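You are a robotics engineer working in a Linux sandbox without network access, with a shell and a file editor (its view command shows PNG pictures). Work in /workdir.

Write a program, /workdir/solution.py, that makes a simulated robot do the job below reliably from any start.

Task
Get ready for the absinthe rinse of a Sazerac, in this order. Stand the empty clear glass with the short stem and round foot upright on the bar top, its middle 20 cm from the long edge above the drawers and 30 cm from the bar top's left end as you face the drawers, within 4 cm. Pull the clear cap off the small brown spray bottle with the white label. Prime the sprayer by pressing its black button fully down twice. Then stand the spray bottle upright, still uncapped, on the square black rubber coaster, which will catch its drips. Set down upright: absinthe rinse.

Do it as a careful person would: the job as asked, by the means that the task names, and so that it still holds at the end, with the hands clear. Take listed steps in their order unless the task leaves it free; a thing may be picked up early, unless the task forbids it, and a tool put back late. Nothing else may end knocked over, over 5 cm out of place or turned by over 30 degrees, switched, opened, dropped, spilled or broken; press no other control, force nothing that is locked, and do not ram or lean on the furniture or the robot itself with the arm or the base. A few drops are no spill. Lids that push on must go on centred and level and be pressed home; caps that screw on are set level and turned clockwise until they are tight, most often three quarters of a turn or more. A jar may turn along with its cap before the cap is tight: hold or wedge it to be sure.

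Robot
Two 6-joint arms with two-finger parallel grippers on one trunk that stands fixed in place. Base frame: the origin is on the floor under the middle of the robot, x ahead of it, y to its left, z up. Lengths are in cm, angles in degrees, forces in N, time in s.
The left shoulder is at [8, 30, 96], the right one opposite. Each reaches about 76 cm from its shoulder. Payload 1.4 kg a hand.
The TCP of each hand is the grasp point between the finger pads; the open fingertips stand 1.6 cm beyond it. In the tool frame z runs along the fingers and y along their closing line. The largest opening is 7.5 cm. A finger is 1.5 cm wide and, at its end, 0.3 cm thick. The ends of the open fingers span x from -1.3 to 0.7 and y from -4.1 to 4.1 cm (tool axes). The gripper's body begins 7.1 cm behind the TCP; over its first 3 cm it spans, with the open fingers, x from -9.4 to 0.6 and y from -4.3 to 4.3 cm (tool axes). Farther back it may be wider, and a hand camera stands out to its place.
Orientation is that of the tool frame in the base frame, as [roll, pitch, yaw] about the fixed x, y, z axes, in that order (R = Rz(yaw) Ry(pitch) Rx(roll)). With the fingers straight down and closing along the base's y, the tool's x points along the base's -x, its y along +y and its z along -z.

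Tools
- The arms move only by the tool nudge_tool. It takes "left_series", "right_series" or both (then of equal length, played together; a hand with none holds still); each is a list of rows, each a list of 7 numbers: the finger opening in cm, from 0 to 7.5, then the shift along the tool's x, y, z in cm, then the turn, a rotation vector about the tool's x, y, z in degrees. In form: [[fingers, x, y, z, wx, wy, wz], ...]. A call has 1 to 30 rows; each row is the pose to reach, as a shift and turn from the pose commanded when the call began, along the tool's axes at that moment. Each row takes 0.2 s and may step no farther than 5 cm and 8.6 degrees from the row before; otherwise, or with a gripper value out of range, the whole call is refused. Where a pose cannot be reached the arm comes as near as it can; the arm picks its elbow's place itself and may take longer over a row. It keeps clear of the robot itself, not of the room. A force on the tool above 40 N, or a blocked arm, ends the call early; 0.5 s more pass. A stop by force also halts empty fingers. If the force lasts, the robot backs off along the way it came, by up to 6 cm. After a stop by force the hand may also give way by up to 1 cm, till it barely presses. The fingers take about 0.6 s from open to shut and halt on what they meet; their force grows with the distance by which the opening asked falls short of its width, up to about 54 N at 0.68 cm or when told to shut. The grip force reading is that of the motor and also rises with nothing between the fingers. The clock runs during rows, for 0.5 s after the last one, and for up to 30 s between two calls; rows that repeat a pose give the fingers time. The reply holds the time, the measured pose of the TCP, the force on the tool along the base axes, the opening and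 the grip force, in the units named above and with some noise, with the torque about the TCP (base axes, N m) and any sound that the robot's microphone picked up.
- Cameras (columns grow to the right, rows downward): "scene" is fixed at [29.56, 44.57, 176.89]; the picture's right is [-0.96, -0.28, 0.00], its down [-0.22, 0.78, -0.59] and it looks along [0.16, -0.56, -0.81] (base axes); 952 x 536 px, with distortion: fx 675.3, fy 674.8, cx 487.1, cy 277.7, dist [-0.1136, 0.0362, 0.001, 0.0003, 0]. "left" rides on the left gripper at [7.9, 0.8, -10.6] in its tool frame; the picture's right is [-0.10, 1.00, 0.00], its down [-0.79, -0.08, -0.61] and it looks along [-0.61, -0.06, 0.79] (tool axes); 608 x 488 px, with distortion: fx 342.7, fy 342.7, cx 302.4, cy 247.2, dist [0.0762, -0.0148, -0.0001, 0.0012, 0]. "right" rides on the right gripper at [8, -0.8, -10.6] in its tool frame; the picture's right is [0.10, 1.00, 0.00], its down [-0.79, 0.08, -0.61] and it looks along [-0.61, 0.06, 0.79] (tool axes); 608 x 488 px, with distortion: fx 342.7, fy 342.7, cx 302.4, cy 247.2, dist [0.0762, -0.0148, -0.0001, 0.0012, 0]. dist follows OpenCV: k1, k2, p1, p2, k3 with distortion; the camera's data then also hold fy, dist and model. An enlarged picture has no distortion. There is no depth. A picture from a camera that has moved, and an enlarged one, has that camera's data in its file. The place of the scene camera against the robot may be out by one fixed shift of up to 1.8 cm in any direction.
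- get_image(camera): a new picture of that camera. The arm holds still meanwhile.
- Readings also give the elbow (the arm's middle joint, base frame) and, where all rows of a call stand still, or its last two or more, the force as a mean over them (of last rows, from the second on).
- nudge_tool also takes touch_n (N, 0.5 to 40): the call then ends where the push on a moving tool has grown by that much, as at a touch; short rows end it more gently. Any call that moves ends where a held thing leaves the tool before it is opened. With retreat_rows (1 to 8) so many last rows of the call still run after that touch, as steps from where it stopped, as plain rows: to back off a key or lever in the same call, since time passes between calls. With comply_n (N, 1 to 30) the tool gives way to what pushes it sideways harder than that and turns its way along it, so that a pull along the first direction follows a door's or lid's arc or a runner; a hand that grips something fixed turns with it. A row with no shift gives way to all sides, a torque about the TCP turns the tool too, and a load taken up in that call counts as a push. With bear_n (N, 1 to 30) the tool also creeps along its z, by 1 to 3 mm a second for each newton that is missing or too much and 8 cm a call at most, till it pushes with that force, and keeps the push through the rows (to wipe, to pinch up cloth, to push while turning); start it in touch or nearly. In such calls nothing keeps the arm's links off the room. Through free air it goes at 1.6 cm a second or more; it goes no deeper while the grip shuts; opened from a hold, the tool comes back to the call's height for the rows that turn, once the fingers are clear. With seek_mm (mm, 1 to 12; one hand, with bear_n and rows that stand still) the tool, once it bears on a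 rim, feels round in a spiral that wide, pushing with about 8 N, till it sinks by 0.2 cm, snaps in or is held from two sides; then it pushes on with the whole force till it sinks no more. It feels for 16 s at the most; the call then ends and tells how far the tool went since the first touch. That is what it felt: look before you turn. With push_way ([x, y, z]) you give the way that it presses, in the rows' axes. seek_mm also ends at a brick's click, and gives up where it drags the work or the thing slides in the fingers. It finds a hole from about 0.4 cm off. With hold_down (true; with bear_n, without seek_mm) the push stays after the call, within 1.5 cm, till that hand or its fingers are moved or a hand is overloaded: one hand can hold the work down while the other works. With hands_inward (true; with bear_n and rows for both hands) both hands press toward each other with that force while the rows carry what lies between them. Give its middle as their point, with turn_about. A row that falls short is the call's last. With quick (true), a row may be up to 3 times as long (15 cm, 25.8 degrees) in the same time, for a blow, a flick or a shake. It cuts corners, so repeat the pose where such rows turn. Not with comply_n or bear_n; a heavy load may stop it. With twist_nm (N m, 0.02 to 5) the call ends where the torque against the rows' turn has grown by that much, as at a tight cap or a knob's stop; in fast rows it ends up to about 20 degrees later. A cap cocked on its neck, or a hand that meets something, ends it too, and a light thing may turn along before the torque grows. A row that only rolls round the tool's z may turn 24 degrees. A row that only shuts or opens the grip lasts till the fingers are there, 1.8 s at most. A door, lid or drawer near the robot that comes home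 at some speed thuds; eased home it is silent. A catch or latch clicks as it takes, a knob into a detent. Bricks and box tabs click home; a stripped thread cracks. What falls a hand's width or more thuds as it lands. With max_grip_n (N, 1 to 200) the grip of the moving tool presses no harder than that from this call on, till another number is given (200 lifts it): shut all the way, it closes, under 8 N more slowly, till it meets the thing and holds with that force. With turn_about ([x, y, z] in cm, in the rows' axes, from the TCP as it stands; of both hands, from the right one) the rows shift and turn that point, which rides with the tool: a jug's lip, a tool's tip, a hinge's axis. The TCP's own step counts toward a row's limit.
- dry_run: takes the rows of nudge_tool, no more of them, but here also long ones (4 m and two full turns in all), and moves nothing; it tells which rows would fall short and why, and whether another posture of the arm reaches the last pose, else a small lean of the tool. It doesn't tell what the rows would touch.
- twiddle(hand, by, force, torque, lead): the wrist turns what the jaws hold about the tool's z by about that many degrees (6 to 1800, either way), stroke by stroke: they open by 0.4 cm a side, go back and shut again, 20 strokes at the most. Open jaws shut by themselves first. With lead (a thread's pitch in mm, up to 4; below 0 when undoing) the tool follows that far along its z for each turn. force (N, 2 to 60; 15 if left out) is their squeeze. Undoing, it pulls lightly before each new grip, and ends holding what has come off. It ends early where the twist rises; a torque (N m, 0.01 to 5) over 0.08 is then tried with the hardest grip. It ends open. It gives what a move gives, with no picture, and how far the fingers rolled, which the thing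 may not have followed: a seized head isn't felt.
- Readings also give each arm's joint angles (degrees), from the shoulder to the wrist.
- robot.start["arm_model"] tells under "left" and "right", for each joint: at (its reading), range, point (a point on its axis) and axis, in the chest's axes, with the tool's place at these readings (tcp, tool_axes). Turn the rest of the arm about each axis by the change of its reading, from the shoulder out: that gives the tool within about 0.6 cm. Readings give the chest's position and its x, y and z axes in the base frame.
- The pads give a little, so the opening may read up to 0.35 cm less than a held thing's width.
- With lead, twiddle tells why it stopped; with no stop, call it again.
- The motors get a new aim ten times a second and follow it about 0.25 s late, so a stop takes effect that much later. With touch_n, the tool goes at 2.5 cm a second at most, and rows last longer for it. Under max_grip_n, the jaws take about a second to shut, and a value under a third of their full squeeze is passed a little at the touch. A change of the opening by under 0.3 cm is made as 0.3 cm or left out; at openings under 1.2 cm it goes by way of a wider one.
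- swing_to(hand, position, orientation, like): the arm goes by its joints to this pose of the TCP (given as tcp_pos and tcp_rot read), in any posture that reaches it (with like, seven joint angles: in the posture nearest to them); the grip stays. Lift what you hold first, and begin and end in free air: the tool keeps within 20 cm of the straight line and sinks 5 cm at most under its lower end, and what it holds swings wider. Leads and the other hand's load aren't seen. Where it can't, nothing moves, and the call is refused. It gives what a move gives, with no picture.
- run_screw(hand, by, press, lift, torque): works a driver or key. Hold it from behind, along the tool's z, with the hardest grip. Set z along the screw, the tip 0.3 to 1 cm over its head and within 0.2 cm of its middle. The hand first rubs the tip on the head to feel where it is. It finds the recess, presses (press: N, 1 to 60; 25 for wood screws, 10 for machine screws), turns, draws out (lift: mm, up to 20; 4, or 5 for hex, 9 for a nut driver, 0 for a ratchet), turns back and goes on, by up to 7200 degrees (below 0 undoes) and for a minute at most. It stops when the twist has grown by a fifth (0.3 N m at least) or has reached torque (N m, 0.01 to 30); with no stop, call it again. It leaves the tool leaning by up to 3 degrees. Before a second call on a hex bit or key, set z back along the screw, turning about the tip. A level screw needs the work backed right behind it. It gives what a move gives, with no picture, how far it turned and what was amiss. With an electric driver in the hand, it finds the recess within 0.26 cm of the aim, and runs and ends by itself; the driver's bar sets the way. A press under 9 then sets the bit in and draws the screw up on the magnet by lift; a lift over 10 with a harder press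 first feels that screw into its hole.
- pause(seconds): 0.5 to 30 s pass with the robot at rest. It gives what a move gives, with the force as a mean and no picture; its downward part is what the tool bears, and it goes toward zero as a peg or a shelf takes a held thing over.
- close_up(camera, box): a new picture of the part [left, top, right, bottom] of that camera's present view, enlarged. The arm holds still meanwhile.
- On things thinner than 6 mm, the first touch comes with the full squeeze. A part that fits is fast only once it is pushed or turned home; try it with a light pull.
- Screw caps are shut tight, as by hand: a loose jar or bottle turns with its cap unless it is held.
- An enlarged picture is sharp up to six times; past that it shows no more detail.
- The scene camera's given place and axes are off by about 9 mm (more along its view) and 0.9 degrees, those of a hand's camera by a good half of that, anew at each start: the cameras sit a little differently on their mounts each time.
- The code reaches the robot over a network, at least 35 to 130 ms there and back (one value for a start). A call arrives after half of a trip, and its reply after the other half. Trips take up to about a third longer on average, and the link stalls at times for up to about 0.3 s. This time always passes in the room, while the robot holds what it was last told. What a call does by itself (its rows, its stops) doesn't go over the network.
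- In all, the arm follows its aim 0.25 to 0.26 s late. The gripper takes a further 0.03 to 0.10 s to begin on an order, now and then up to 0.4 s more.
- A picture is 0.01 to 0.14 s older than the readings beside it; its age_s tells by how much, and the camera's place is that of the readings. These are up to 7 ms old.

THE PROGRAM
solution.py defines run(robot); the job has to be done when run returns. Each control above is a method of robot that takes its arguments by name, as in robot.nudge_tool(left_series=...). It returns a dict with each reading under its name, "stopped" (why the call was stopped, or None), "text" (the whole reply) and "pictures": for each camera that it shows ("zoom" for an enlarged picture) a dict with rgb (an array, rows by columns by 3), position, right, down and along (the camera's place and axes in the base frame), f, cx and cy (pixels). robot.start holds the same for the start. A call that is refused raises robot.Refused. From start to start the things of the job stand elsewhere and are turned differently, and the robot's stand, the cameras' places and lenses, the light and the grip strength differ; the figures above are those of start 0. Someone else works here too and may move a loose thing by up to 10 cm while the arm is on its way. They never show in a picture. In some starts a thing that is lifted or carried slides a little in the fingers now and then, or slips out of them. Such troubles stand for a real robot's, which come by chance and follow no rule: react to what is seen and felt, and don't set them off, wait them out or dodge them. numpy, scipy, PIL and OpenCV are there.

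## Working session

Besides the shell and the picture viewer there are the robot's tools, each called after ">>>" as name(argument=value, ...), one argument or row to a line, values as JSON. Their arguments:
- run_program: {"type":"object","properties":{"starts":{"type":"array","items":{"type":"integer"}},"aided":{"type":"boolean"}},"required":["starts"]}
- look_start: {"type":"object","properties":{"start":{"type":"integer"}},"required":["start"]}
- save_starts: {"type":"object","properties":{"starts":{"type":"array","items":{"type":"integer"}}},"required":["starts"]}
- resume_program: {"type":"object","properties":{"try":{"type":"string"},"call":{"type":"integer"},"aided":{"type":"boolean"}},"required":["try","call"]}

Start 0 reads:
time_s: 0.0
left_tcp_pos: [30.59, 30.15, 103.32]
left_tcp_rot: [179.8, 0.2, 179.9]
left_contact_force: [-1.1, 0.0, 0.2]
left_moment: [-0.02, -0.02, 0.03]
left_grip_width: 7.49
left_finger_force: 0.1
left_joint angles: [-0.2, 4.8, 0.0, 87.4, 87.6, 90.2, -0.3]
left_elbow: [10.2, 30.0, 122.3]
right_tcp_pos: [23.79, -46.11, 103.41]
right_tcp_rot: [179.9, 0.4, 179.7]
right_contact_force: [-0.4, 0.6, 0.1]
right_moment: [0.01, 0.02, -0.01]
right_grip_width: 7.49
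right_finger_force: 0.1
right_joint angles: [-36.2, 1.4, 0.0, 90.8, 87.6, 89.7, -35.9]
right_elbow: [8.09, -31.61, 122.38]
chest position: [0.0, -0.0, 96.01]
chest axes: [[1.0, 0.0, 0.0], [0.0, 1.0, 0.0], [0.0, 0.0, 1.0]]
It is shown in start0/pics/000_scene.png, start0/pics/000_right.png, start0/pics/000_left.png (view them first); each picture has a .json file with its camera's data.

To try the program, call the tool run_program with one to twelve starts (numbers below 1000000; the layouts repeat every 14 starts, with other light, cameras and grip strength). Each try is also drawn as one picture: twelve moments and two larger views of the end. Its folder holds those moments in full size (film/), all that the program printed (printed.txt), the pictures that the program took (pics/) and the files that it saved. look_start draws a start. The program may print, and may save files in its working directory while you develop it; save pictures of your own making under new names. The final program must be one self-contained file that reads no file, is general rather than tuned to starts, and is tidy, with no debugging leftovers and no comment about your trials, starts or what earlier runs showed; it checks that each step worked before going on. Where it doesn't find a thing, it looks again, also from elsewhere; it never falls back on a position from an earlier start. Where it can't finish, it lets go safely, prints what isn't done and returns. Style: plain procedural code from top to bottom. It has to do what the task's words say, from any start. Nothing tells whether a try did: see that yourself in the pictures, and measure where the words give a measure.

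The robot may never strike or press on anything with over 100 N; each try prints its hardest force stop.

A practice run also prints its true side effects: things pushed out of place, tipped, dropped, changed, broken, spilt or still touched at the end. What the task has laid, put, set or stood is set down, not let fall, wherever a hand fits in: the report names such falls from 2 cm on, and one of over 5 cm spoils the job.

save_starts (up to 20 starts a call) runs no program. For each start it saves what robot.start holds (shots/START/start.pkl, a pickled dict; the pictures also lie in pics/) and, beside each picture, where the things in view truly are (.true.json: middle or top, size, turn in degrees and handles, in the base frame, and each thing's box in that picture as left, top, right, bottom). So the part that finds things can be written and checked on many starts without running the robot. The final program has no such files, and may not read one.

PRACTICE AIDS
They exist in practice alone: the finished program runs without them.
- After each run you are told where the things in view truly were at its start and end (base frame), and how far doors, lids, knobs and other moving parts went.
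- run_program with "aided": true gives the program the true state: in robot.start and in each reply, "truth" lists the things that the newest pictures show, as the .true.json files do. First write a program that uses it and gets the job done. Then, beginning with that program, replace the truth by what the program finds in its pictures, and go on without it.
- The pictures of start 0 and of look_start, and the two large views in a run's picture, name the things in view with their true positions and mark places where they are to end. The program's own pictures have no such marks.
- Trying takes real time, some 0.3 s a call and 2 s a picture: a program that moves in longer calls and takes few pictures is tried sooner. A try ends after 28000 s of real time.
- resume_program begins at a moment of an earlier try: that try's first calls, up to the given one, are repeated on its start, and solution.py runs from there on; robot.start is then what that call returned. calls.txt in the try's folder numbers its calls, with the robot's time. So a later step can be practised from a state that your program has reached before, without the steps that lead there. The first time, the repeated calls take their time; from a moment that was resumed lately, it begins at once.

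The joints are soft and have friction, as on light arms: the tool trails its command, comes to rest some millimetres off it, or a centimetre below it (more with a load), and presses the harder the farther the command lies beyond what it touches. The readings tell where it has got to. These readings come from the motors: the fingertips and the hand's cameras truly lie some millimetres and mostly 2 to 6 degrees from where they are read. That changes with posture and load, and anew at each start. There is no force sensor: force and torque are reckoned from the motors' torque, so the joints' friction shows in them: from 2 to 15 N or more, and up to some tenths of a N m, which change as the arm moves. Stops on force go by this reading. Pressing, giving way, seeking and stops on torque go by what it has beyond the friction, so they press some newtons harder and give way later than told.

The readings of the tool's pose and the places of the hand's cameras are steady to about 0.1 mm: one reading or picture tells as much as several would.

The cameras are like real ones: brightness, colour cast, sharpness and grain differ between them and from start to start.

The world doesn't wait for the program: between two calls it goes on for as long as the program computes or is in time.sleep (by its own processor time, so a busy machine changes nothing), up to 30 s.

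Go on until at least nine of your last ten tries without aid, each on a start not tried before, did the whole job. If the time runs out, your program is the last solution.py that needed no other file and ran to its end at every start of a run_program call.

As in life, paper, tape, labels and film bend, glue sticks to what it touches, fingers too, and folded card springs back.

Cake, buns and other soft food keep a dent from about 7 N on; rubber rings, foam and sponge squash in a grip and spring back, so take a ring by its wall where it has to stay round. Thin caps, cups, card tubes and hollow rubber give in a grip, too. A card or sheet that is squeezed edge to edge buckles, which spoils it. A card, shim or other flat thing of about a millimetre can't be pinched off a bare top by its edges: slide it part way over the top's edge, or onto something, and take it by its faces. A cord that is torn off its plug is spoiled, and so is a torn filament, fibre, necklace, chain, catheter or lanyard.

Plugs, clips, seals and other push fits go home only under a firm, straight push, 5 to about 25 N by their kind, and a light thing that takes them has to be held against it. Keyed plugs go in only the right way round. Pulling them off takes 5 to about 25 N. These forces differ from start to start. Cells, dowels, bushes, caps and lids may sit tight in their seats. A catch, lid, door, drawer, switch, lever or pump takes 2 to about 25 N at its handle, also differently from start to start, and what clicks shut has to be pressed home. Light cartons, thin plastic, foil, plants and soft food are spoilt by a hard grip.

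```bash
cd /workdir && ls -laR . | head -50 && cat start0/pics/*.json; nproc; free -g; python3 -c "import cv2, scipy, numpy; print(cv2.__version__, scipy.__version__, numpy.__version__)"
```

```text
.:
total 16
drwxr-xr-x  4 agent agent 4096 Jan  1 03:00 .
drwxr-xr-x 22 root  root  4096 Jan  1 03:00 ..
drwxr-xr-x  2 agent agent 4096 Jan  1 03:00 pics
drwxr-xr-x  3 agent agent 4096 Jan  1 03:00 start0

./pics:
total 8
drwxr-xr-x 2 agent agent 4096 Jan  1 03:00 .
drwxr-xr-x 4 agent agent 4096 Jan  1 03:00 ..

./start0:
total 12
drwxr-xr-x 3 agent agent 4096 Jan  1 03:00 .
drwxr-xr-x 4 agent agent 4096 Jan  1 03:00 ..
drwxr-xr-x 2 agent agent 4096 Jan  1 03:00 pics

./start0/pics:
total 1460
drwxr-xr-x 2 agent agent   4096 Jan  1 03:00 .
drwxr-xr-x 3 agent agent   4096 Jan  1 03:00 ..
-rw-r--r-- 1 agent agent    274 Jan  1  1970 000_left.json
-rw-r--r-- 1 agent agent 387851 Jan  1  1970 000_left.png
-rw-r--r-- 1 agent agent    275 Jan  1  1970 000_right.json
-rw-r--r-- 1 agent agent 336092 Jan  1  1970 000_right.png
-rw-r--r-- 1 agent agent    274 Jan  1  1970 000_scene.json
-rw-r--r-- 1 agent agent 744936 Jan  1  1970 000_scene.png
{"position": [22.7, 30.86, 113.99], "right": [0.0998, 0.995, 0.0029], "down": [0.7849, -0.0805, 0.6144], "along": [0.6114, -0.0591, -0.7891], "f": 342.7, "cx": 302.4, "cy": 247.2, "fy": 342.7, "dist": [0.0762, -0.0148, -0.0001, 0.0012, 0], "model": "radial", "age_s": 0.129}{"position": [15.78, -46.89, 114.0], "right": [-0.0906, 0.9959, 0.0003], "down": [0.7834, 0.0711, 0.6175], "along": [0.6149, 0.0563, -0.7866], "f": 342.7, "cx": 302.4, "cy": 247.2, "fy": 342.7, "dist": [0.0762, -0.0148, -0.0001, 0.0012, 0], "model": "radial", "age_s": 0.123}{"position": [29.56, 44.57, 176.89], "right": [-0.9608, -0.2772, 0.0], "down": [-0.2246, 0.7783, -0.5864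], "along": [0.1625, -0.5634, -0.8101], "f": 675.3, "cx": 487.1, "cy": 277.7, "fy": 674.8, "dist": [-0.1136, 0.0362, 0.001, 0.0003, 0], "model": "radial", "age_s": 0.137}2
               total        used        free      shared  buff/cache   available
Mem:               3           0           3           0           0           3
Swap:              0           0           0
4.12.0 1.16.1 2.3.5
```

View /workdir/start0/pics/000_scene.png

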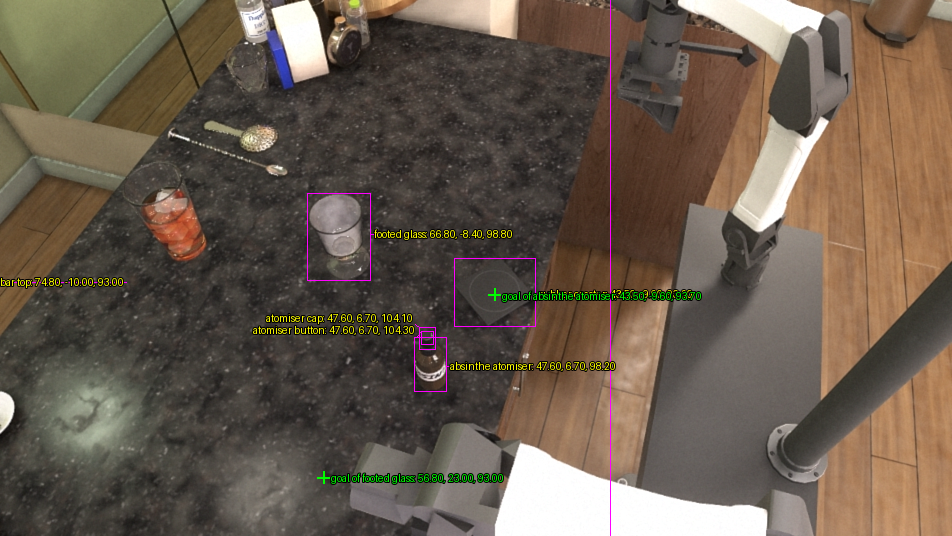

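View /workdir/start0/pics/000_right.png

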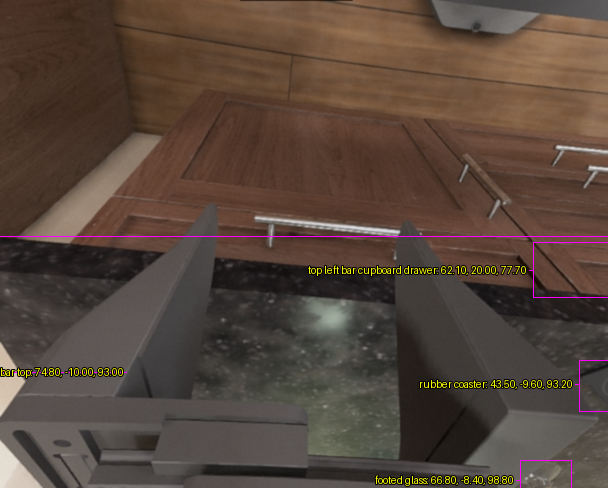

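View /workdir/start0/pics/000_left.png

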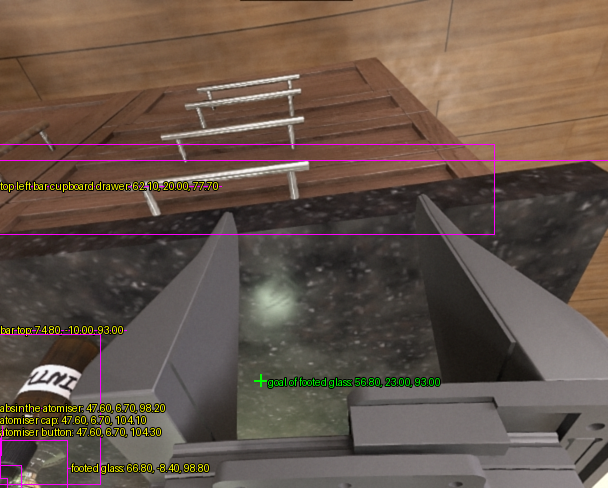

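>>> save_starts(
  starts=[0,1,2,3,4,5,6,7,8,9,10,11,12,13,14,15,16,17,18,19],
)

```text
shots/0: start.pkl, pics/000_scene.true.json, pics/000_right.true.json, pics/000_left.true.json
shots/1: start.pkl, pics/000_scene.true.json, pics/000_right.true.json, pics/000_left.true.json
shots/2: start.pkl, pics/000_scene.true.json, pics/000_right.true.json, pics/000_left.true.json
shots/3: start.pkl, pics/000_scene.true.json, pics/000_right.true.json, pics/000_left.true.json
shots/4: start.pkl, pics/000_scene.true.json, pics/000_right.true.json, pics/000_left.true.json
shots/5: start.pkl, pics/000_scene.true.json, pics/000_right.true.json, pics/000_left.true.json
shots/6: start.pkl, pics/000_scene.true.json, pics/000_right.true.json, pics/000_left.true.json
shots/7: start.pkl, pics/000_scene.true.json, pics/000_right.true.json, pics/000_left.true.json
shots/8: start.pkl, pics/000_scene.true.json, pics/000_right.true.json, pics/000_left.true.json
shots/9: start.pkl, pics/000_scene.true.json, pics/000_right.true.json, pics/000_left.true.json
shots/10: start.pkl, pics/000_scene.true.json, pics/000_right.true.json, pics/000_left.true.json
shots/11: start.pkl, pics/000_scene.true.json, pics/000_right.true.json, pics/000_left.true.json
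shots/12: start.pkl, pics/000_scene.true.json, pics/000_right.true.json, pics/000_left.true.json
shots/13: start.pkl, pics/000_scene.true.json, pics/000_right.true.json, pics/000_left.true.json
shots/14: start.pkl, pics/000_scene.true.json, pics/000_right.true.json, pics/000_left.true.json
shots/15: start.pkl, pics/000_scene.true.json, pics/000_right.true.json, pics/000_left.true.json
shots/16: start.pkl, pics/000_scene.true.json, pics/000_right.true.json, pics/000_left.true.json
shots/17: start.pkl, pics/000_scene.true.json, pics/000_right.true.json, pics/000_left.true.json
shots/18: start.pkl, pics/000_scene.true.json, pics/000_right.true.json, pics/000_left.true.json
shots/19: start.pkl, pics/000_scene.true.json, pics/000_right.true.json, pics/000_left.true.json
```

```bash
cd /workdir && ls shots/0/pics && cat shots/0/pics/000_scene.true.json && python3 -c "
import pickle
s=pickle.load(open('shots/0/start.pkl','rb'))
for k,v in s.items():
    if k=='pictures':
        for c,p in v.items(): print(c,{a:(b.shape if hasattr(b,'shape') and b.size>10 else b) for a,b in p.items()})
    else: print(k,':',v)
"
```

```text
000_left.json
000_left.png
000_left.true.json
000_right.json
000_right.png
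000_right.true.json
000_scene.json
000_scene.png
000_scene.true.json
{"time_s": 0.0, "things": [{"name": "footed glass", "centre": [66.8, -8.4, 98.8], "size": [7.7, 7.5, 11.6], "yaw": 116.0, "tilt": 0, "foot_top_z": [93.0, 104.6], "box": [307, 193, 370, 280]}, {"name": "bar top", "top": [74.8, -10.0, 93.0], "size": [121.0, 74.5], "yaw": -90.0, "box": [-8, -7, 610, 570]}, {"name": "absinthe atomiser", "centre": [47.6, 6.7, 98.2], "size": [3.9, 3.9, 10.5], "yaw": -47.0, "tilt": 0, "foot_top_z": [93.0, 103.5], "box": [414, 337, 446, 391]}, {"name": "atomiser button", "centre": [47.6, 6.7, 104.3], "handles": [[47.6, 6.7, 104.8]], "moves": "slides", "axis": [0.0, 0.0, -1.0], "now": -0.0, "shut_open": [0.0, 0.4], "box": [421, 331, 433, 344]}, {"name": "rubber coaster", "centre": [43.5, -9.6, 93.2], "size": [8.8, 8.8, 0.4], "yaw": 52.0, "tilt": 0, "foot_top_z": [93.0, 93.4], "box": [454, 258, 535, 326]}, {"name": "atomiser cap", "centre": [47.6, 6.7, 104.1], "size": [2.0, 2.0, 2.2], "yaw": -47.0, "tilt": 0, "foot_top_z": [103.0, 105.3], "box": [419, 327, 435, 349]}, {"name": "top left bar cupboard drawer", "centre": [62.1, 20.0, 77.7], "handles": [[38.5, 20.0, 79.5]], "moves": "slides", "axis": [-1.0, 0.0, 0.0], "now": 0.0, "shut_open": [0.0, 45.5]}]}stopped : None
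text : time_s: 0.0
left_tcp_pos: [30.59, 30.15, 103.32]
left_tcp_rot: [179.8, 0.2, 179.9]
left_contact_force: [-1.1, 0.0, 0.2]
left_moment: [-0.02, -0.02, 0.03]
left_grip_width: 7.49
left_finger_force: 0.1
left_joint angles: [-0.2, 4.8, 0.0, 87.4, 87.6, 90.2, -0.3]
left_elbow: [10.2, 30.0, 122.3]
right_tcp_pos: [23.79, -46.11, 103.41]
right_tcp_rot: [179.9, 0.4, 179.7]
right_contact_force: [-0.4, 0.6, 0.1]
right_moment: [0.01, 0.02, -0.01]
right_grip_width: 7.49
right_finger_force: 0.1
right_joint angles: [-36.2, 1.4, 0.0, 90.8, 87.6, 89.7, -35.9]
right_elbow: [8.09, -31.61, 122.38]
chest position: [0.0, -0.0, 96.01]
chest axes: [[1.0, 0.0, 0.0], [0.0, 1.0, 0.0], [0.0, 0.0, 1.0]]
time_s : 0.0
left_tcp_pos : [30.59, 30.15, 103.32]
left_tcp_rot : [179.8, 0.2, 179.9]
left_contact_force : [-1.1, 0.0, 0.2]
left_moment : [-0.02, -0.02, 0.03]
left_grip_width : 7.49
left_finger_force : 0.1
left_joint angles : [-0.2, 4.8, 0.0, 87.4, 87.6, 90.2, -0.3]
left_elbow : [10.2, 30.0, 122.3]
right_tcp_pos : [23.79, -46.11, 103.41]
right_tcp_rot : [179.9, 0.4, 179.7]
right_contact_force : [-0.4, 0.6, 0.1]
right_moment : [0.01, 0.02, -0.01]
right_grip_width : 7.49
right_finger_force : 0.1
right_joint angles : [-36.2, 1.4, 0.0, 90.8, 87.6, 89.7, -35.9]
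right_elbow : [8.09, -31.61, 122.38]
chest position : [0.0, -0.0, 96.01]
chest axes : [[1.0, 0.0, 0.0], [0.0, 1.0, 0.0], [0.0, 0.0, 1.0]]
scene {'position': array([ 29.56,  44.57, 176.89]), 'right': array([-0.9608, -0.2772,  0.    ]), 'down': array([-0.2246,  0.7783, -0.5864]), 'along': array([ 0.1625, -0.5634, -0.8101]), 'f': 675.3, 'cx': 487.1, 'cy': 277.7, 'fy': 674.8, 'dist': array([-0.1136,  0.0362,  0.001 ,  0.0003,  0.    ]), 'model': 'radial', 'age_s': 0.137, 'rgb': (536, 952, 3)}
right {'position': array([ 15.78, -46.89, 114.  ]), 'right': array([-9.060e-02,  9.959e-01,  3.000e-04]), 'down': array([0.7834, 0.0711, 0.6175]), 'along': array([ 0.6149,  0.0563, -0.7866]), 'f': 342.7, 'cx': 302.4, 'cy': 247.2, 'fy': 342.7, 'dist': array([ 0.0762, -0.0148, -0.0001,  0.0012,  0.    ]), 'model': 'radial', 'age_s': 0.123, 'rgb': (488, 608, 3)}
left {'position': array([ 22.7 ,  30.86, 113.99]), 'right': array([0.0998, 0.995 , 0.0029]), 'down': array([ 0.7849, -0.0805,  0.6144]), 'along': array([ 0.6114, -0.0591, -0.7891]), 'f': 342.7, 'cx': 302.4, 'cy': 247.2, 'fy': 342.7, 'dist': array([ 0.0762, -0.0148, -0.0001,  0.0012,  0.    ]), 'model': 'radial', 'age_s': 0.129, 'rgb': (488, 608, 3)}
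arm_model : {'left': {'at': [-0.23, 4.79, 0.0, 87.41, 87.63, 90.18, -0.3], 'range': [[-148.0, 173.0], [-88.0, 118.0], [0.0, 0.0], [2.0, 175.0], [-88.0, 88.0], [2.0, 178.0], [-118.0, 118.0]], 'point': [[6.0, 30.0, -4.09], [8.0, 30.01, 0.0], [8.0, 30.01, 0.0], [10.2, 30.01, 26.31], [34.92, 30.11, 31.37], [38.89, 30.13, 23.98], [34.95, 30.13, 20.44]], 'axis': [[0.0, 0.0, -1.0], [-0.004, 1.0, 0.0], [0.0, 0.0, 0.0], [-0.004, 1.0, 0.0], [-0.004, 1.0, 0.0], [1.0, 0.004, 0.0031], [-0.0031, -0.0032, 1.0]], 'slides': [False, False, False, False, False, False, False], 'tcp': [30.59, 30.17, 7.32], 'tool_axes': [[-1.0, 0.0013, -0.0031], [0.0012, 1.0, 0.0032], [0.0031, 0.0032, -1.0]]}, 'right': {'at': [-36.19, 1.37, 0.0, 90.77, 87.61, 89.71, -35.86], 'range': [[-148.0, 173.0], [-88.0, 118.0], [0.0, 0.0], [2.0, 175.0], [-88.0, 88.0], [2.0, 178.0], [-118.0, 118.0]], 'point': [[6.0, -30.0, -4.09], [7.62, -31.18, 0.0], [7.62, -31.18, 0.0], [8.12, -31.55, 26.39], [28.06, -46.14, 31.47], [31.28, -48.49, 24.09], [28.11, -46.16, 20.54]], 'axis': [[0.0, 0.0, 1.0], [0.5905, 0.807, 0.0], [0.0, 0.0, 0.0], [0.5905, 0.807, 0.0], [0.5905, 0.807, 0.0], [-0.807, 0.5905, -0.0044], [0.0065, 0.0015, -1.0]], 'slides': [False, False, False, False, False, False, False], 'tcp': [23.8, -46.11, 7.41], 'tool_axes': [[-1.0, 0.0058, -0.0065], [0.0058, 1.0, 0.0016], [0.0065, 0.0015, -1.0]]}}
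```

```bash
cd /workdir && python3 -c "
import pickle, json
import numpy as np
for i in range(20):
    s=pickle.load(open(f'shots/{i}/start.pkl','rb'))
    print('---',i, 'L',s['left_tcp_pos'],s['left_tcp_rot'],'R',s['right_tcp_pos'],s['right_tcp_rot'],'chest',s['chest position'])
    p=s['pictures']['scene']; print('  cam',p['position'],p['along'],p['right'],p['f'],p['rgb'].shape)
    seen={}
    for c in ['scene','left','right']:
        for t in json.load(open(f'shots/{i}/pics/000_{c}.true.json'))['things']:
            seen.setdefault(t['name'],t)
    for n,t in seen.items():
        if n in('atomiser button',): continue
        print('   ',n,t.get('centre',t.get('top')),t.get('size'),t.get('yaw'),t.get('tilt'),t.get('foot_top_z'))
"
python3 -c "
import cv2, numpy as np
for k in range(4):
    ims=[cv2.imread(f'/workdir/shots/{i}/pics/000_scene.png') for i in range(k*4,k*4+4)]
    ims=[cv2.resize(im,(952,536)) for im in ims]
    for j,im in enumerate(ims): cv2.putText(im,str(k*4+j),(10,30),0,1,(0,255,255),2)
    cv2.imwrite(f'/workdir/pics/m{k}.png',np.vstack([np.hstack(ims[:2]),np.hstack(ims[2:])]))
"
```

```text
--- 0 L [30.59, 30.15, 103.32] [179.8, 0.2, 179.9] R [23.79, -46.11, 103.41] [179.9, 0.4, 179.7] chest [0.0, -0.0, 96.01]
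  cam [ 29.56  44.57 176.89] [ 0.1625 -0.5634 -0.8101] [-0.9608 -0.2772  0.    ] 675.3 (536, 952, 3)
    footed glass [66.8, -8.4, 98.8] [7.7, 7.5, 11.6] 116.0 0 [93.0, 104.6]
    bar top [74.8, -10.0, 93.0] [121.0, 74.5] -90.0 None None
    absinthe atomiser [47.6, 6.7, 98.2] [3.9, 3.9, 10.5] -47.0 0 [93.0, 103.5]
    rubber coaster [43.5, -9.6, 93.2] [8.8, 8.8, 0.4] 52.0 0 [93.0, 93.4]
    atomiser cap [47.6, 6.7, 104.1] [2.0, 2.0, 2.2] -47.0 0 [103.0, 105.3]
    top left bar cupboard drawer [62.1, 20.0, 77.7] None None None None
--- 1 L [30.61, 30.11, 103.34] [179.6, 0.2, 179.6] R [23.7, -46.27, 103.44] [-179.6, 0.1, 179.8] chest [0.01, -0.0, 96.02]
  cam [107.52 -34.93 159.4 ] [-0.6765  0.4747 -0.5631] [0.5744 0.8186 0.    ] 675.3 (536, 952, 3)
    footed glass [61.6, 0.0, 98.8] [7.7, 7.5, 11.6] -18.0 0 [93.0, 104.6]
    bar top [74.8, -5.0, 93.0] [121.0, 74.5] -90.0 None None
    absinthe atomiser [53.9, 18.3, 98.2] [3.9, 3.9, 10.5] -97.0 0 [93.0, 103.5]
    rubber coaster [44.9, 0.1, 93.2] [8.8, 8.8, 0.4] 14.0 0 [93.0, 93.4]
    atomiser cap [53.9, 18.3, 104.1] [2.0, 2.0, 2.2] -97.0 0 [103.0, 105.3]
    top left bar cupboard drawer [62.1, 25.0, 77.7] None None None None
--- 2 L [30.6, 30.03, 103.37] [-179.7, 0.3, -180.0] R [23.79, -46.09, 103.42] [179.9, 0.4, 179.7] chest [-0.01, -0.0, 96.0]
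  cam [ 30.75 -65.84 176.02] [ 0.2162  0.7561 -0.6177] [ 0.9615 -0.2749  0.    ] 675.3 (536, 952, 3)
    footed glass [74.0, 4.7, 98.8] [7.7, 7.5, 11.6] -138.0 0 [93.0, 104.6]
    bar top [69.8, 0.0, 93.0] [121.0, 74.5] -90.0 None None
    absinthe atomiser [62.0, 22.1, 98.2] [3.9, 3.9, 10.5] -119.0 0 [93.0, 103.5]
    rubber coaster [51.0, 3.9, 93.2] [8.8, 8.8, 0.4] -31.0 0 [93.0, 93.4]
    atomiser cap [62.0, 22.1, 104.1] [2.0, 2.0, 2.2] -119.0 0 [103.0, 105.3]
    top left bar cupboard drawer [57.1, 30.0, 77.7] None None None None
--- 3 L [30.6, 29.94, 103.27] [-179.7, 0.0, 179.8] R [24.33, -46.81, 103.45] [-178.2, 1.7, -180.0] chest [0.0, 0.02, 96.01]
  cam [113.43   2.47 158.45] [-0.7946 -0.1735 -0.5818] [-0.2133  0.977   0.    ] 675.3 (536, 952, 3)
    footed glass [57.7, -43.2, 98.8] [7.7, 7.5, 11.6] 69.0 0 [93.0, 104.6]
    bar top [74.8, -35.0, 93.0] [121.0, 74.5] -90.0 None None
    absinthe atomiser [52.7, -10.9, 98.2] [3.9, 3.9, 10.5] 115.0 0 [93.0, 103.5]
    rubber coaster [56.3, -30.5, 93.2] [8.8, 8.8, 0.4] 21.0 0 [93.0, 93.4]
    atomiser cap [52.7, -10.9, 104.1] [2.0, 2.0, 2.2] 115.0 0 [103.0, 105.3]
--- 4 L [30.64, 29.79, 103.34] [-179.7, 0.4, 179.4] R [23.72, -46.17, 103.42] [-179.9, 0.2, 179.8] chest [0.02, -0.01, 96.02]
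  cam [-10.94 -41.1  167.55] [ 0.5629  0.3822 -0.7329] [ 0.5617 -0.8273  0.    ] 544.5 (536, 952, 3)
    footed glass [50.8, -25.9, 98.8] [7.7, 7.5, 11.6] -56.0 0 [93.0, 104.6]
    bar top [69.8, -20.0, 93.0] [121.0, 74.5] -90.0 None None
    absinthe atomiser [67.1, -13.0, 98.2] [3.9, 3.9, 10.5] -10.0 0 [93.0, 103.5]
    rubber coaster [38.9, -11.7, 93.2] [8.8, 8.8, 0.4] -22.0 0 [93.0, 93.4]
    top left bar cupboard drawer [57.1, 10.0, 77.7] None None None None
    right bar cupboard drawer [57.1, -50.0, 77.7] None None None None
--- 5 L [30.58, 30.02, 103.3] [-179.6, 0.1, -179.9] R [23.67, -46.26, 103.42] [-179.6, -0.1, 179.6] chest [0.02, -0.0, 96.0]
  cam [ 99.53 -55.57 156.41] [-0.6811  0.5057 -0.5295] [0.5962 0.8029 0.    ] 675.3 (536, 952, 3)
    footed glass [66.8, -3.3, 98.8] [7.7, 7.5, 11.6] 110.0 0 [93.0, 104.6]
    bar top [69.8, -10.0, 93.0] [121.0, 74.5] -90.0 None None
    absinthe atomiser [61.4, 17.1, 98.2] [3.9, 3.9, 10.5] 19.0 0 [93.0, 103.5]
    rubber coaster [41.7, -5.3, 93.2] [8.8, 8.8, 0.4] 178.0 0 [93.0, 93.4]
    atomiser cap [61.4, 17.1, 104.1] [2.0, 2.0, 2.2] 19.0 0 [103.0, 105.3]
    top left bar cupboard drawer [57.1, 20.0, 77.7] None None None None
    right bar cupboard drawer [57.1, -40.0, 77.7] None None None None
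--- 6 L [39.36, 30.0, 89.4] [179.6, -0.7, 179.6] R [30.89, -30.01, 88.51] [-179.6, 0.8, -179.5] chest [-0.01, 0.01, 96.01]
  cam [ 33.36 -43.96 177.07] [ 0.273   0.5804 -0.7672] [ 0.9049 -0.4256  0.    ] 675.3 (536, 952, 3)
    footed glass [73.6, -5.5, 98.8] [7.7, 7.5, 11.6] -172.0 0 [93.0, 104.6]
    bar top [84.8, -15.0, 93.0] [121.0, 74.5] -90.0 None None
    absinthe atomiser [57.9, 4.2, 98.2] [3.9, 3.9, 10.5] -127.0 0 [93.0, 103.5]
    rubber coaster [57.8, -8.5, 93.2] [8.8, 8.8, 0.4] 118.0 0 [93.0, 93.4]
    atomiser cap [57.9, 4.2, 104.1] [2.0, 2.0, 2.2] -127.0 0 [103.0, 105.3]
    top left bar cupboard drawer [72.1, 15.0, 77.7] None None None None
    second left bar cupboard drawer [72.1, 15.0, 63.4] None None None None
--- 7 L [30.58, 30.23, 103.28] [179.7, 0.1, 180.0] R [23.81, -46.1, 103.45] [179.9, 0.5, 179.8] chest [0.0, 0.0, 96.0]
  cam [  8.64 -60.91 167.29] [ 0.3655  0.5674 -0.7378] [ 0.8407 -0.5416  0.    ] 470.5 (536, 952, 3)
    footed glass [66.5, -11.0, 98.8] [7.7, 7.5, 11.6] 172.0 0 [93.0, 104.6]
    bar top [74.8, -15.0, 93.0] [121.0, 74.5] -90.0 None None
    absinthe atomiser [53.3, -1.0, 98.2] [3.9, 3.9, 10.5] 172.0 0 [93.0, 103.5]
    rubber coaster [49.7, -15.9, 93.2] [8.8, 8.8, 0.4] -117.0 0 [93.0, 93.4]
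    atomiser cap [53.3, -1.0, 104.1] [2.0, 2.0, 2.2] 172.0 0 [103.0, 105.3]
    top left bar cupboard drawer [62.1, 15.0, 77.7] None None None None
--- 8 L [30.39, 29.99, 103.23] [179.7, -0.5, 179.5] R [23.66, -46.31, 103.46] [-179.3, 0.0, 179.8] chest [-0.0, -0.01, 96.0]
  cam [ 96.54 -19.64 179.93] [-0.5438  0.3319 -0.7708] [0.5209 0.8536 0.    ] 675.3 (536, 952, 3)
    footed glass [63.5, 3.7, 98.8] [7.7, 7.5, 11.6] -40.0 0 [93.0, 104.6]
    bar top [69.8, 0.0, 93.0] [121.0, 74.5] -90.0 None None
    absinthe atomiser [68.2, 14.5, 98.2] [3.9, 3.9, 10.5] 124.0 0 [93.0, 103.5]
    rubber coaster [44.9, 2.0, 93.2] [8.8, 8.8, 0.4] -11.0 0 [93.0, 93.4]
    top left bar cupboard drawer [57.1, 30.0, 77.7] None None None None
    atomiser cap [68.2, 14.5, 104.1] [2.0, 2.0, 2.2] 124.0 0 [103.0, 105.3]
    right bar cupboard drawer [57.1, -30.0, 77.7] None None None None
--- 9 L [30.31, 29.78, 103.31] [-179.5, -0.6, 179.5] R [23.66, -46.39, 103.48] [-179.2, -0.1, 179.8] chest [-0.01, 0.01, 96.01]
  cam [103.41 -15.61 177.7 ] [-0.6047  0.3143 -0.7318] [0.4611 0.8873 0.    ] 675.3 (536, 952, 3)
    footed glass [59.3, 14.7, 98.8] [7.7, 7.5, 11.6] -143.0 0 [93.0, 104.6]
    bar top [69.8, 10.0, 93.0] [121.0, 74.5] -90.0 None None
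    absinthe atomiser [62.4, 33.6, 98.2] [3.9, 3.9, 10.5] -66.0 0 [93.0, 103.5]
    rubber coaster [45.9, 1.2, 93.2] [8.8, 8.8, 0.4] 39.0 0 [93.0, 93.4]
    atomiser cap [62.4, 33.6, 104.1] [2.0, 2.0, 2.2] -66.0 0 [103.0, 105.3]
    top left bar cupboard drawer [57.1, 40.0, 77.7] None None None None
--- 10 L [30.63, 29.86, 103.34] [-179.6, 0.3, 179.7] R [23.83, -46.12, 103.48] [-179.9, 0.5, 179.8] chest [-0.01, 0.0, 96.0]
  cam [ 16.21 -46.65 181.48] [ 0.3518  0.5601 -0.75  ] [ 0.8468 -0.5319  0.    ] 675.3 (536, 952, 3)
    footed glass [68.7, -2.6, 98.8] [7.7, 7.5, 11.6] 84.0 0 [93.0, 104.6]
    bar top [74.8, -15.0, 93.0] [121.0, 74.5] -90.0 None None
    absinthe atomiser [58.4, -4.1, 98.2] [3.9, 3.9, 10.5] 133.0 0 [93.0, 103.5]
    rubber coaster [48.8, -6.8, 93.2] [8.8, 8.8, 0.4] -124.0 0 [93.0, 93.4]
    top left bar cupboard drawer [62.1, 15.0, 77.7] None None None None
    atomiser cap [58.4, -4.1, 104.1] [2.0, 2.0, 2.2] 133.0 0 [103.0, 105.3]
--- 11 L [30.6, 30.0, 103.33] [179.6, 0.3, 179.4] R [23.94, -46.29, 103.45] [-179.7, 0.8, 179.9] chest [-0.0, -0.0, 95.99]
  cam [ 36.44 -65.16 176.46] [ 0.2312  0.664  -0.7111] [ 0.9444 -0.3288  0.    ] 675.3 (536, 952, 3)
    footed glass [75.7, -24.1, 98.8] [7.7, 7.5, 11.6] -179.0 0 [93.0, 104.6]
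    bar top [74.8, -25.0, 93.0] [121.0, 74.5] -90.0 None None
    absinthe atomiser [58.7, -0.6, 98.2] [3.9, 3.9, 10.5] -141.0 0 [93.0, 103.5]
    rubber coaster [64.6, -15.4, 93.2] [8.8, 8.8, 0.4] -14.0 0 [93.0, 93.4]
    atomiser cap [58.7, -0.6, 104.1] [2.0, 2.0, 2.2] -141.0 0 [103.0, 105.3]
--- 12 L [30.64, 29.99, 103.34] [-179.5, 0.3, -179.9] R [23.59, -45.92, 103.39] [179.4, -0.2, 179.6] chest [0.01, 0.01, 95.99]
  cam [  1.99 -62.32 211.2 ] [ 0.3065  0.3946 -0.8662] [ 0.7897 -0.6134  0.    ] 673.5 (536, 952, 3)
    footed glass [71.9, -13.9, 98.8] [7.7, 7.5, 11.6] 35.0 0 [93.0, 104.6]
    bar top [74.8, -25.0, 93.0] [121.0, 74.5] -90.0 None None
    absinthe atomiser [53.1, -2.1, 98.2] [3.9, 3.9, 10.5] 126.0 0 [93.0, 103.5]
    rubber coaster [53.9, -11.3, 93.2] [8.8, 8.8, 0.4] 101.0 0 [93.0, 93.4]
--- 13 L [30.61, 30.04, 103.3] [-179.7, 0.2, 179.9] R [23.77, -46.15, 103.45] [180.0, 0.4, 179.6] chest [-0.0, -0.01, 96.02]
  cam [ 13.94 -65.66 167.49] [ 0.2993  0.6259 -0.7202] [ 0.9021 -0.4314  0.    ] 446.7 (536, 952, 3)
    footed glass [68.4, -3.8, 98.8] [7.7, 7.5, 11.6] -118.0 0 [93.0, 104.6]
    bar top [69.8, 0.0, 93.0] [121.0, 74.5] -90.0 None None
    absinthe atomiser [63.4, 20.9, 98.2] [3.9, 3.9, 10.5] 125.0 0 [93.0, 103.5]
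    rubber coaster [46.5, 3.1, 93.2] [8.8, 8.8, 0.4] -88.0 0 [93.0, 93.4]
    top left bar cupboard drawer [57.1, 30.0, 77.7] None None None None
--- 14 L [30.57, 29.95, 103.36] [-179.6, 0.2, 179.8] R [23.81, -46.1, 103.43] [179.9, 0.4, 179.7] chest [0.02, 0.0, 95.98]
  cam [ 40.   -80.41 156.53] [ 0.0486  0.8652 -0.4991] [ 0.9984 -0.0561  0.    ] 675.3 (536, 952, 3)
    footed glass [66.8, -8.4, 98.8] [7.7, 7.5, 11.6] 116.0 0 [93.0, 104.6]
    bar top [74.8, -10.0, 93.0] [121.0, 74.5] -90.0 None None
    absinthe atomiser [47.6, 6.7, 98.2] [3.9, 3.9, 10.5] -47.0 0 [93.0, 103.5]
    rubber coaster [43.5, -9.6, 93.2] [8.8, 8.8, 0.4] 52.0 0 [93.0, 93.4]
    atomiser cap [47.6, 6.7, 104.1] [2.0, 2.0, 2.2] -47.0 0 [103.0, 105.3]
    top left bar cupboard drawer [62.1, 20.0, 77.7] None None None None
--- 15 L [30.6, 30.14, 103.33] [179.9, 0.2, 179.9] R [23.71, -46.28, 103.45] [-179.6, 0.1, 180.0] chest [-0.01, 0.0, 95.98]
  cam [ 44.68 -58.6  178.64] [-0.0348  0.7117 -0.7017] [0.9988 0.0488 0.    ] 675.3 (536, 952, 3)
    footed glass [61.6, 0.0, 98.8] [7.7, 7.5, 11.6] -18.0 0 [93.0, 104.6]
    bar top [74.8, -5.0, 93.0] [121.0, 74.5] -90.0 None None
    absinthe atomiser [53.9, 18.3, 98.2] [3.9, 3.9, 10.5] -97.0 0 [93.0, 103.5]
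    rubber coaster [44.9, 0.1, 93.2] [8.8, 8.8, 0.4] 14.0 0 [93.0, 93.4]
    atomiser cap [53.9, 18.3, 104.1] [2.0, 2.0, 2.2] -97.0 0 [103.0, 105.3]
    top left bar cupboard drawer [62.1, 25.0, 77.7] None None None None
--- 16 L [30.61, 30.24, 103.35] [179.7, 0.3, -179.9] R [23.67, -46.28, 103.45] [-179.6, 0.0, 179.7] chest [0.01, -0.0, 96.0]
  cam [105.19 -27.02 180.71] [-0.5556  0.3664 -0.7464] [0.5506 0.8348 0.    ] 675.3 (536, 952, 3)
    footed glass [74.0, 4.7, 98.8] [7.7, 7.5, 11.6] -138.0 0 [93.0, 104.6]
    bar top [69.8, 0.0, 93.0] [121.0, 74.5] -90.0 None None
    absinthe atomiser [62.0, 22.1, 98.2] [3.9, 3.9, 10.5] -119.0 0 [93.0, 103.5]
    rubber coaster [51.0, 3.9, 93.2] [8.8, 8.8, 0.4] -31.0 0 [93.0, 93.4]
    atomiser cap [62.0, 22.1, 104.1] [2.0, 2.0, 2.2] -119.0 0 [103.0, 105.3]
    top left bar cupboard drawer [57.1, 30.0, 77.7] None None None None
--- 17 L [30.59, 30.17, 103.17] [179.5, 0.0, 179.8] R [24.44, -46.68, 103.32] [-178.9, 1.8, -179.3] chest [-0.0, 0.01, 96.0]
  cam [113.32 -28.2  156.45] [-0.8008  0.0607 -0.5958] [0.0756 0.9971 0.    ] 675.3 (536, 952, 3)
    footed glass [57.7, -43.2, 98.8] [7.7, 7.5, 11.6] 69.0 0 [93.0, 104.6]
    bar top [74.8, -35.0, 93.0] [121.0, 74.5] -90.0 None None
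    absinthe atomiser [52.7, -10.9, 98.2] [3.9, 3.9, 10.5] 115.0 0 [93.0, 103.5]
    rubber coaster [56.3, -30.5, 93.2] [8.8, 8.8, 0.4] 21.0 0 [93.0, 93.4]
    atomiser cap [52.7, -10.9, 104.1] [2.0, 2.0, 2.2] 115.0 0 [103.0, 105.3]
--- 18 L [30.65, 30.02, 103.36] [179.6, 0.4, 179.4] R [23.79, -46.12, 103.41] [179.9, 0.3, 179.8] chest [0.01, -0.0, 95.99]
  cam [114.66   1.06 152.55] [-0.8416 -0.0687 -0.5357] [-0.0814  0.9967  0.    ] 675.3 (536, 952, 3)
    footed glass [50.8, -25.9, 98.8] [7.7, 7.5, 11.6] -56.0 0 [93.0, 104.6]
    bar top [69.8, -20.0, 93.0] [121.0, 74.5] -90.0 None None
    absinthe atomiser [67.1, -13.0, 98.2] [3.9, 3.9, 10.5] -10.0 0 [93.0, 103.5]
    rubber coaster [38.9, -11.7, 93.2] [8.8, 8.8, 0.4] -22.0 0 [93.0, 93.4]
    top left bar cupboard drawer [57.1, 10.0, 77.7] None None None None
    right bar cupboard drawer [57.1, -50.0, 77.7] None None None None
--- 19 L [30.58, 30.02, 103.28] [-179.6, 0.1, -179.9] R [23.66, -46.26, 103.42] [-179.6, -0.1, 179.6] chest [0.0, -0.01, 95.99]
  cam [ 49.41 -57.27 180.87] [-0.0878  0.6651 -0.7415] [0.9914 0.1309 0.    ] 675.3 (536, 952, 3)
    footed glass [66.8, -3.3, 98.8] [7.7, 7.5, 11.6] 110.0 0 [93.0, 104.6]
    bar top [69.8, -10.0, 93.0] [121.0, 74.5] -90.0 None None
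    absinthe atomiser [61.4, 17.1, 98.2] [3.9, 3.9, 10.5] 19.0 0 [93.0, 103.5]
    rubber coaster [41.7, -5.3, 93.2] [8.8, 8.8, 0.4] 178.0 0 [93.0, 93.4]
    atomiser cap [61.4, 17.1, 104.1] [2.0, 2.0, 2.2] 19.0 0 [103.0, 105.3]
    top left bar cupboard drawer [57.1, 20.0, 77.7] None None None None
    right bar cupboard drawer [57.1, -40.0, 77.7] None None None None
```

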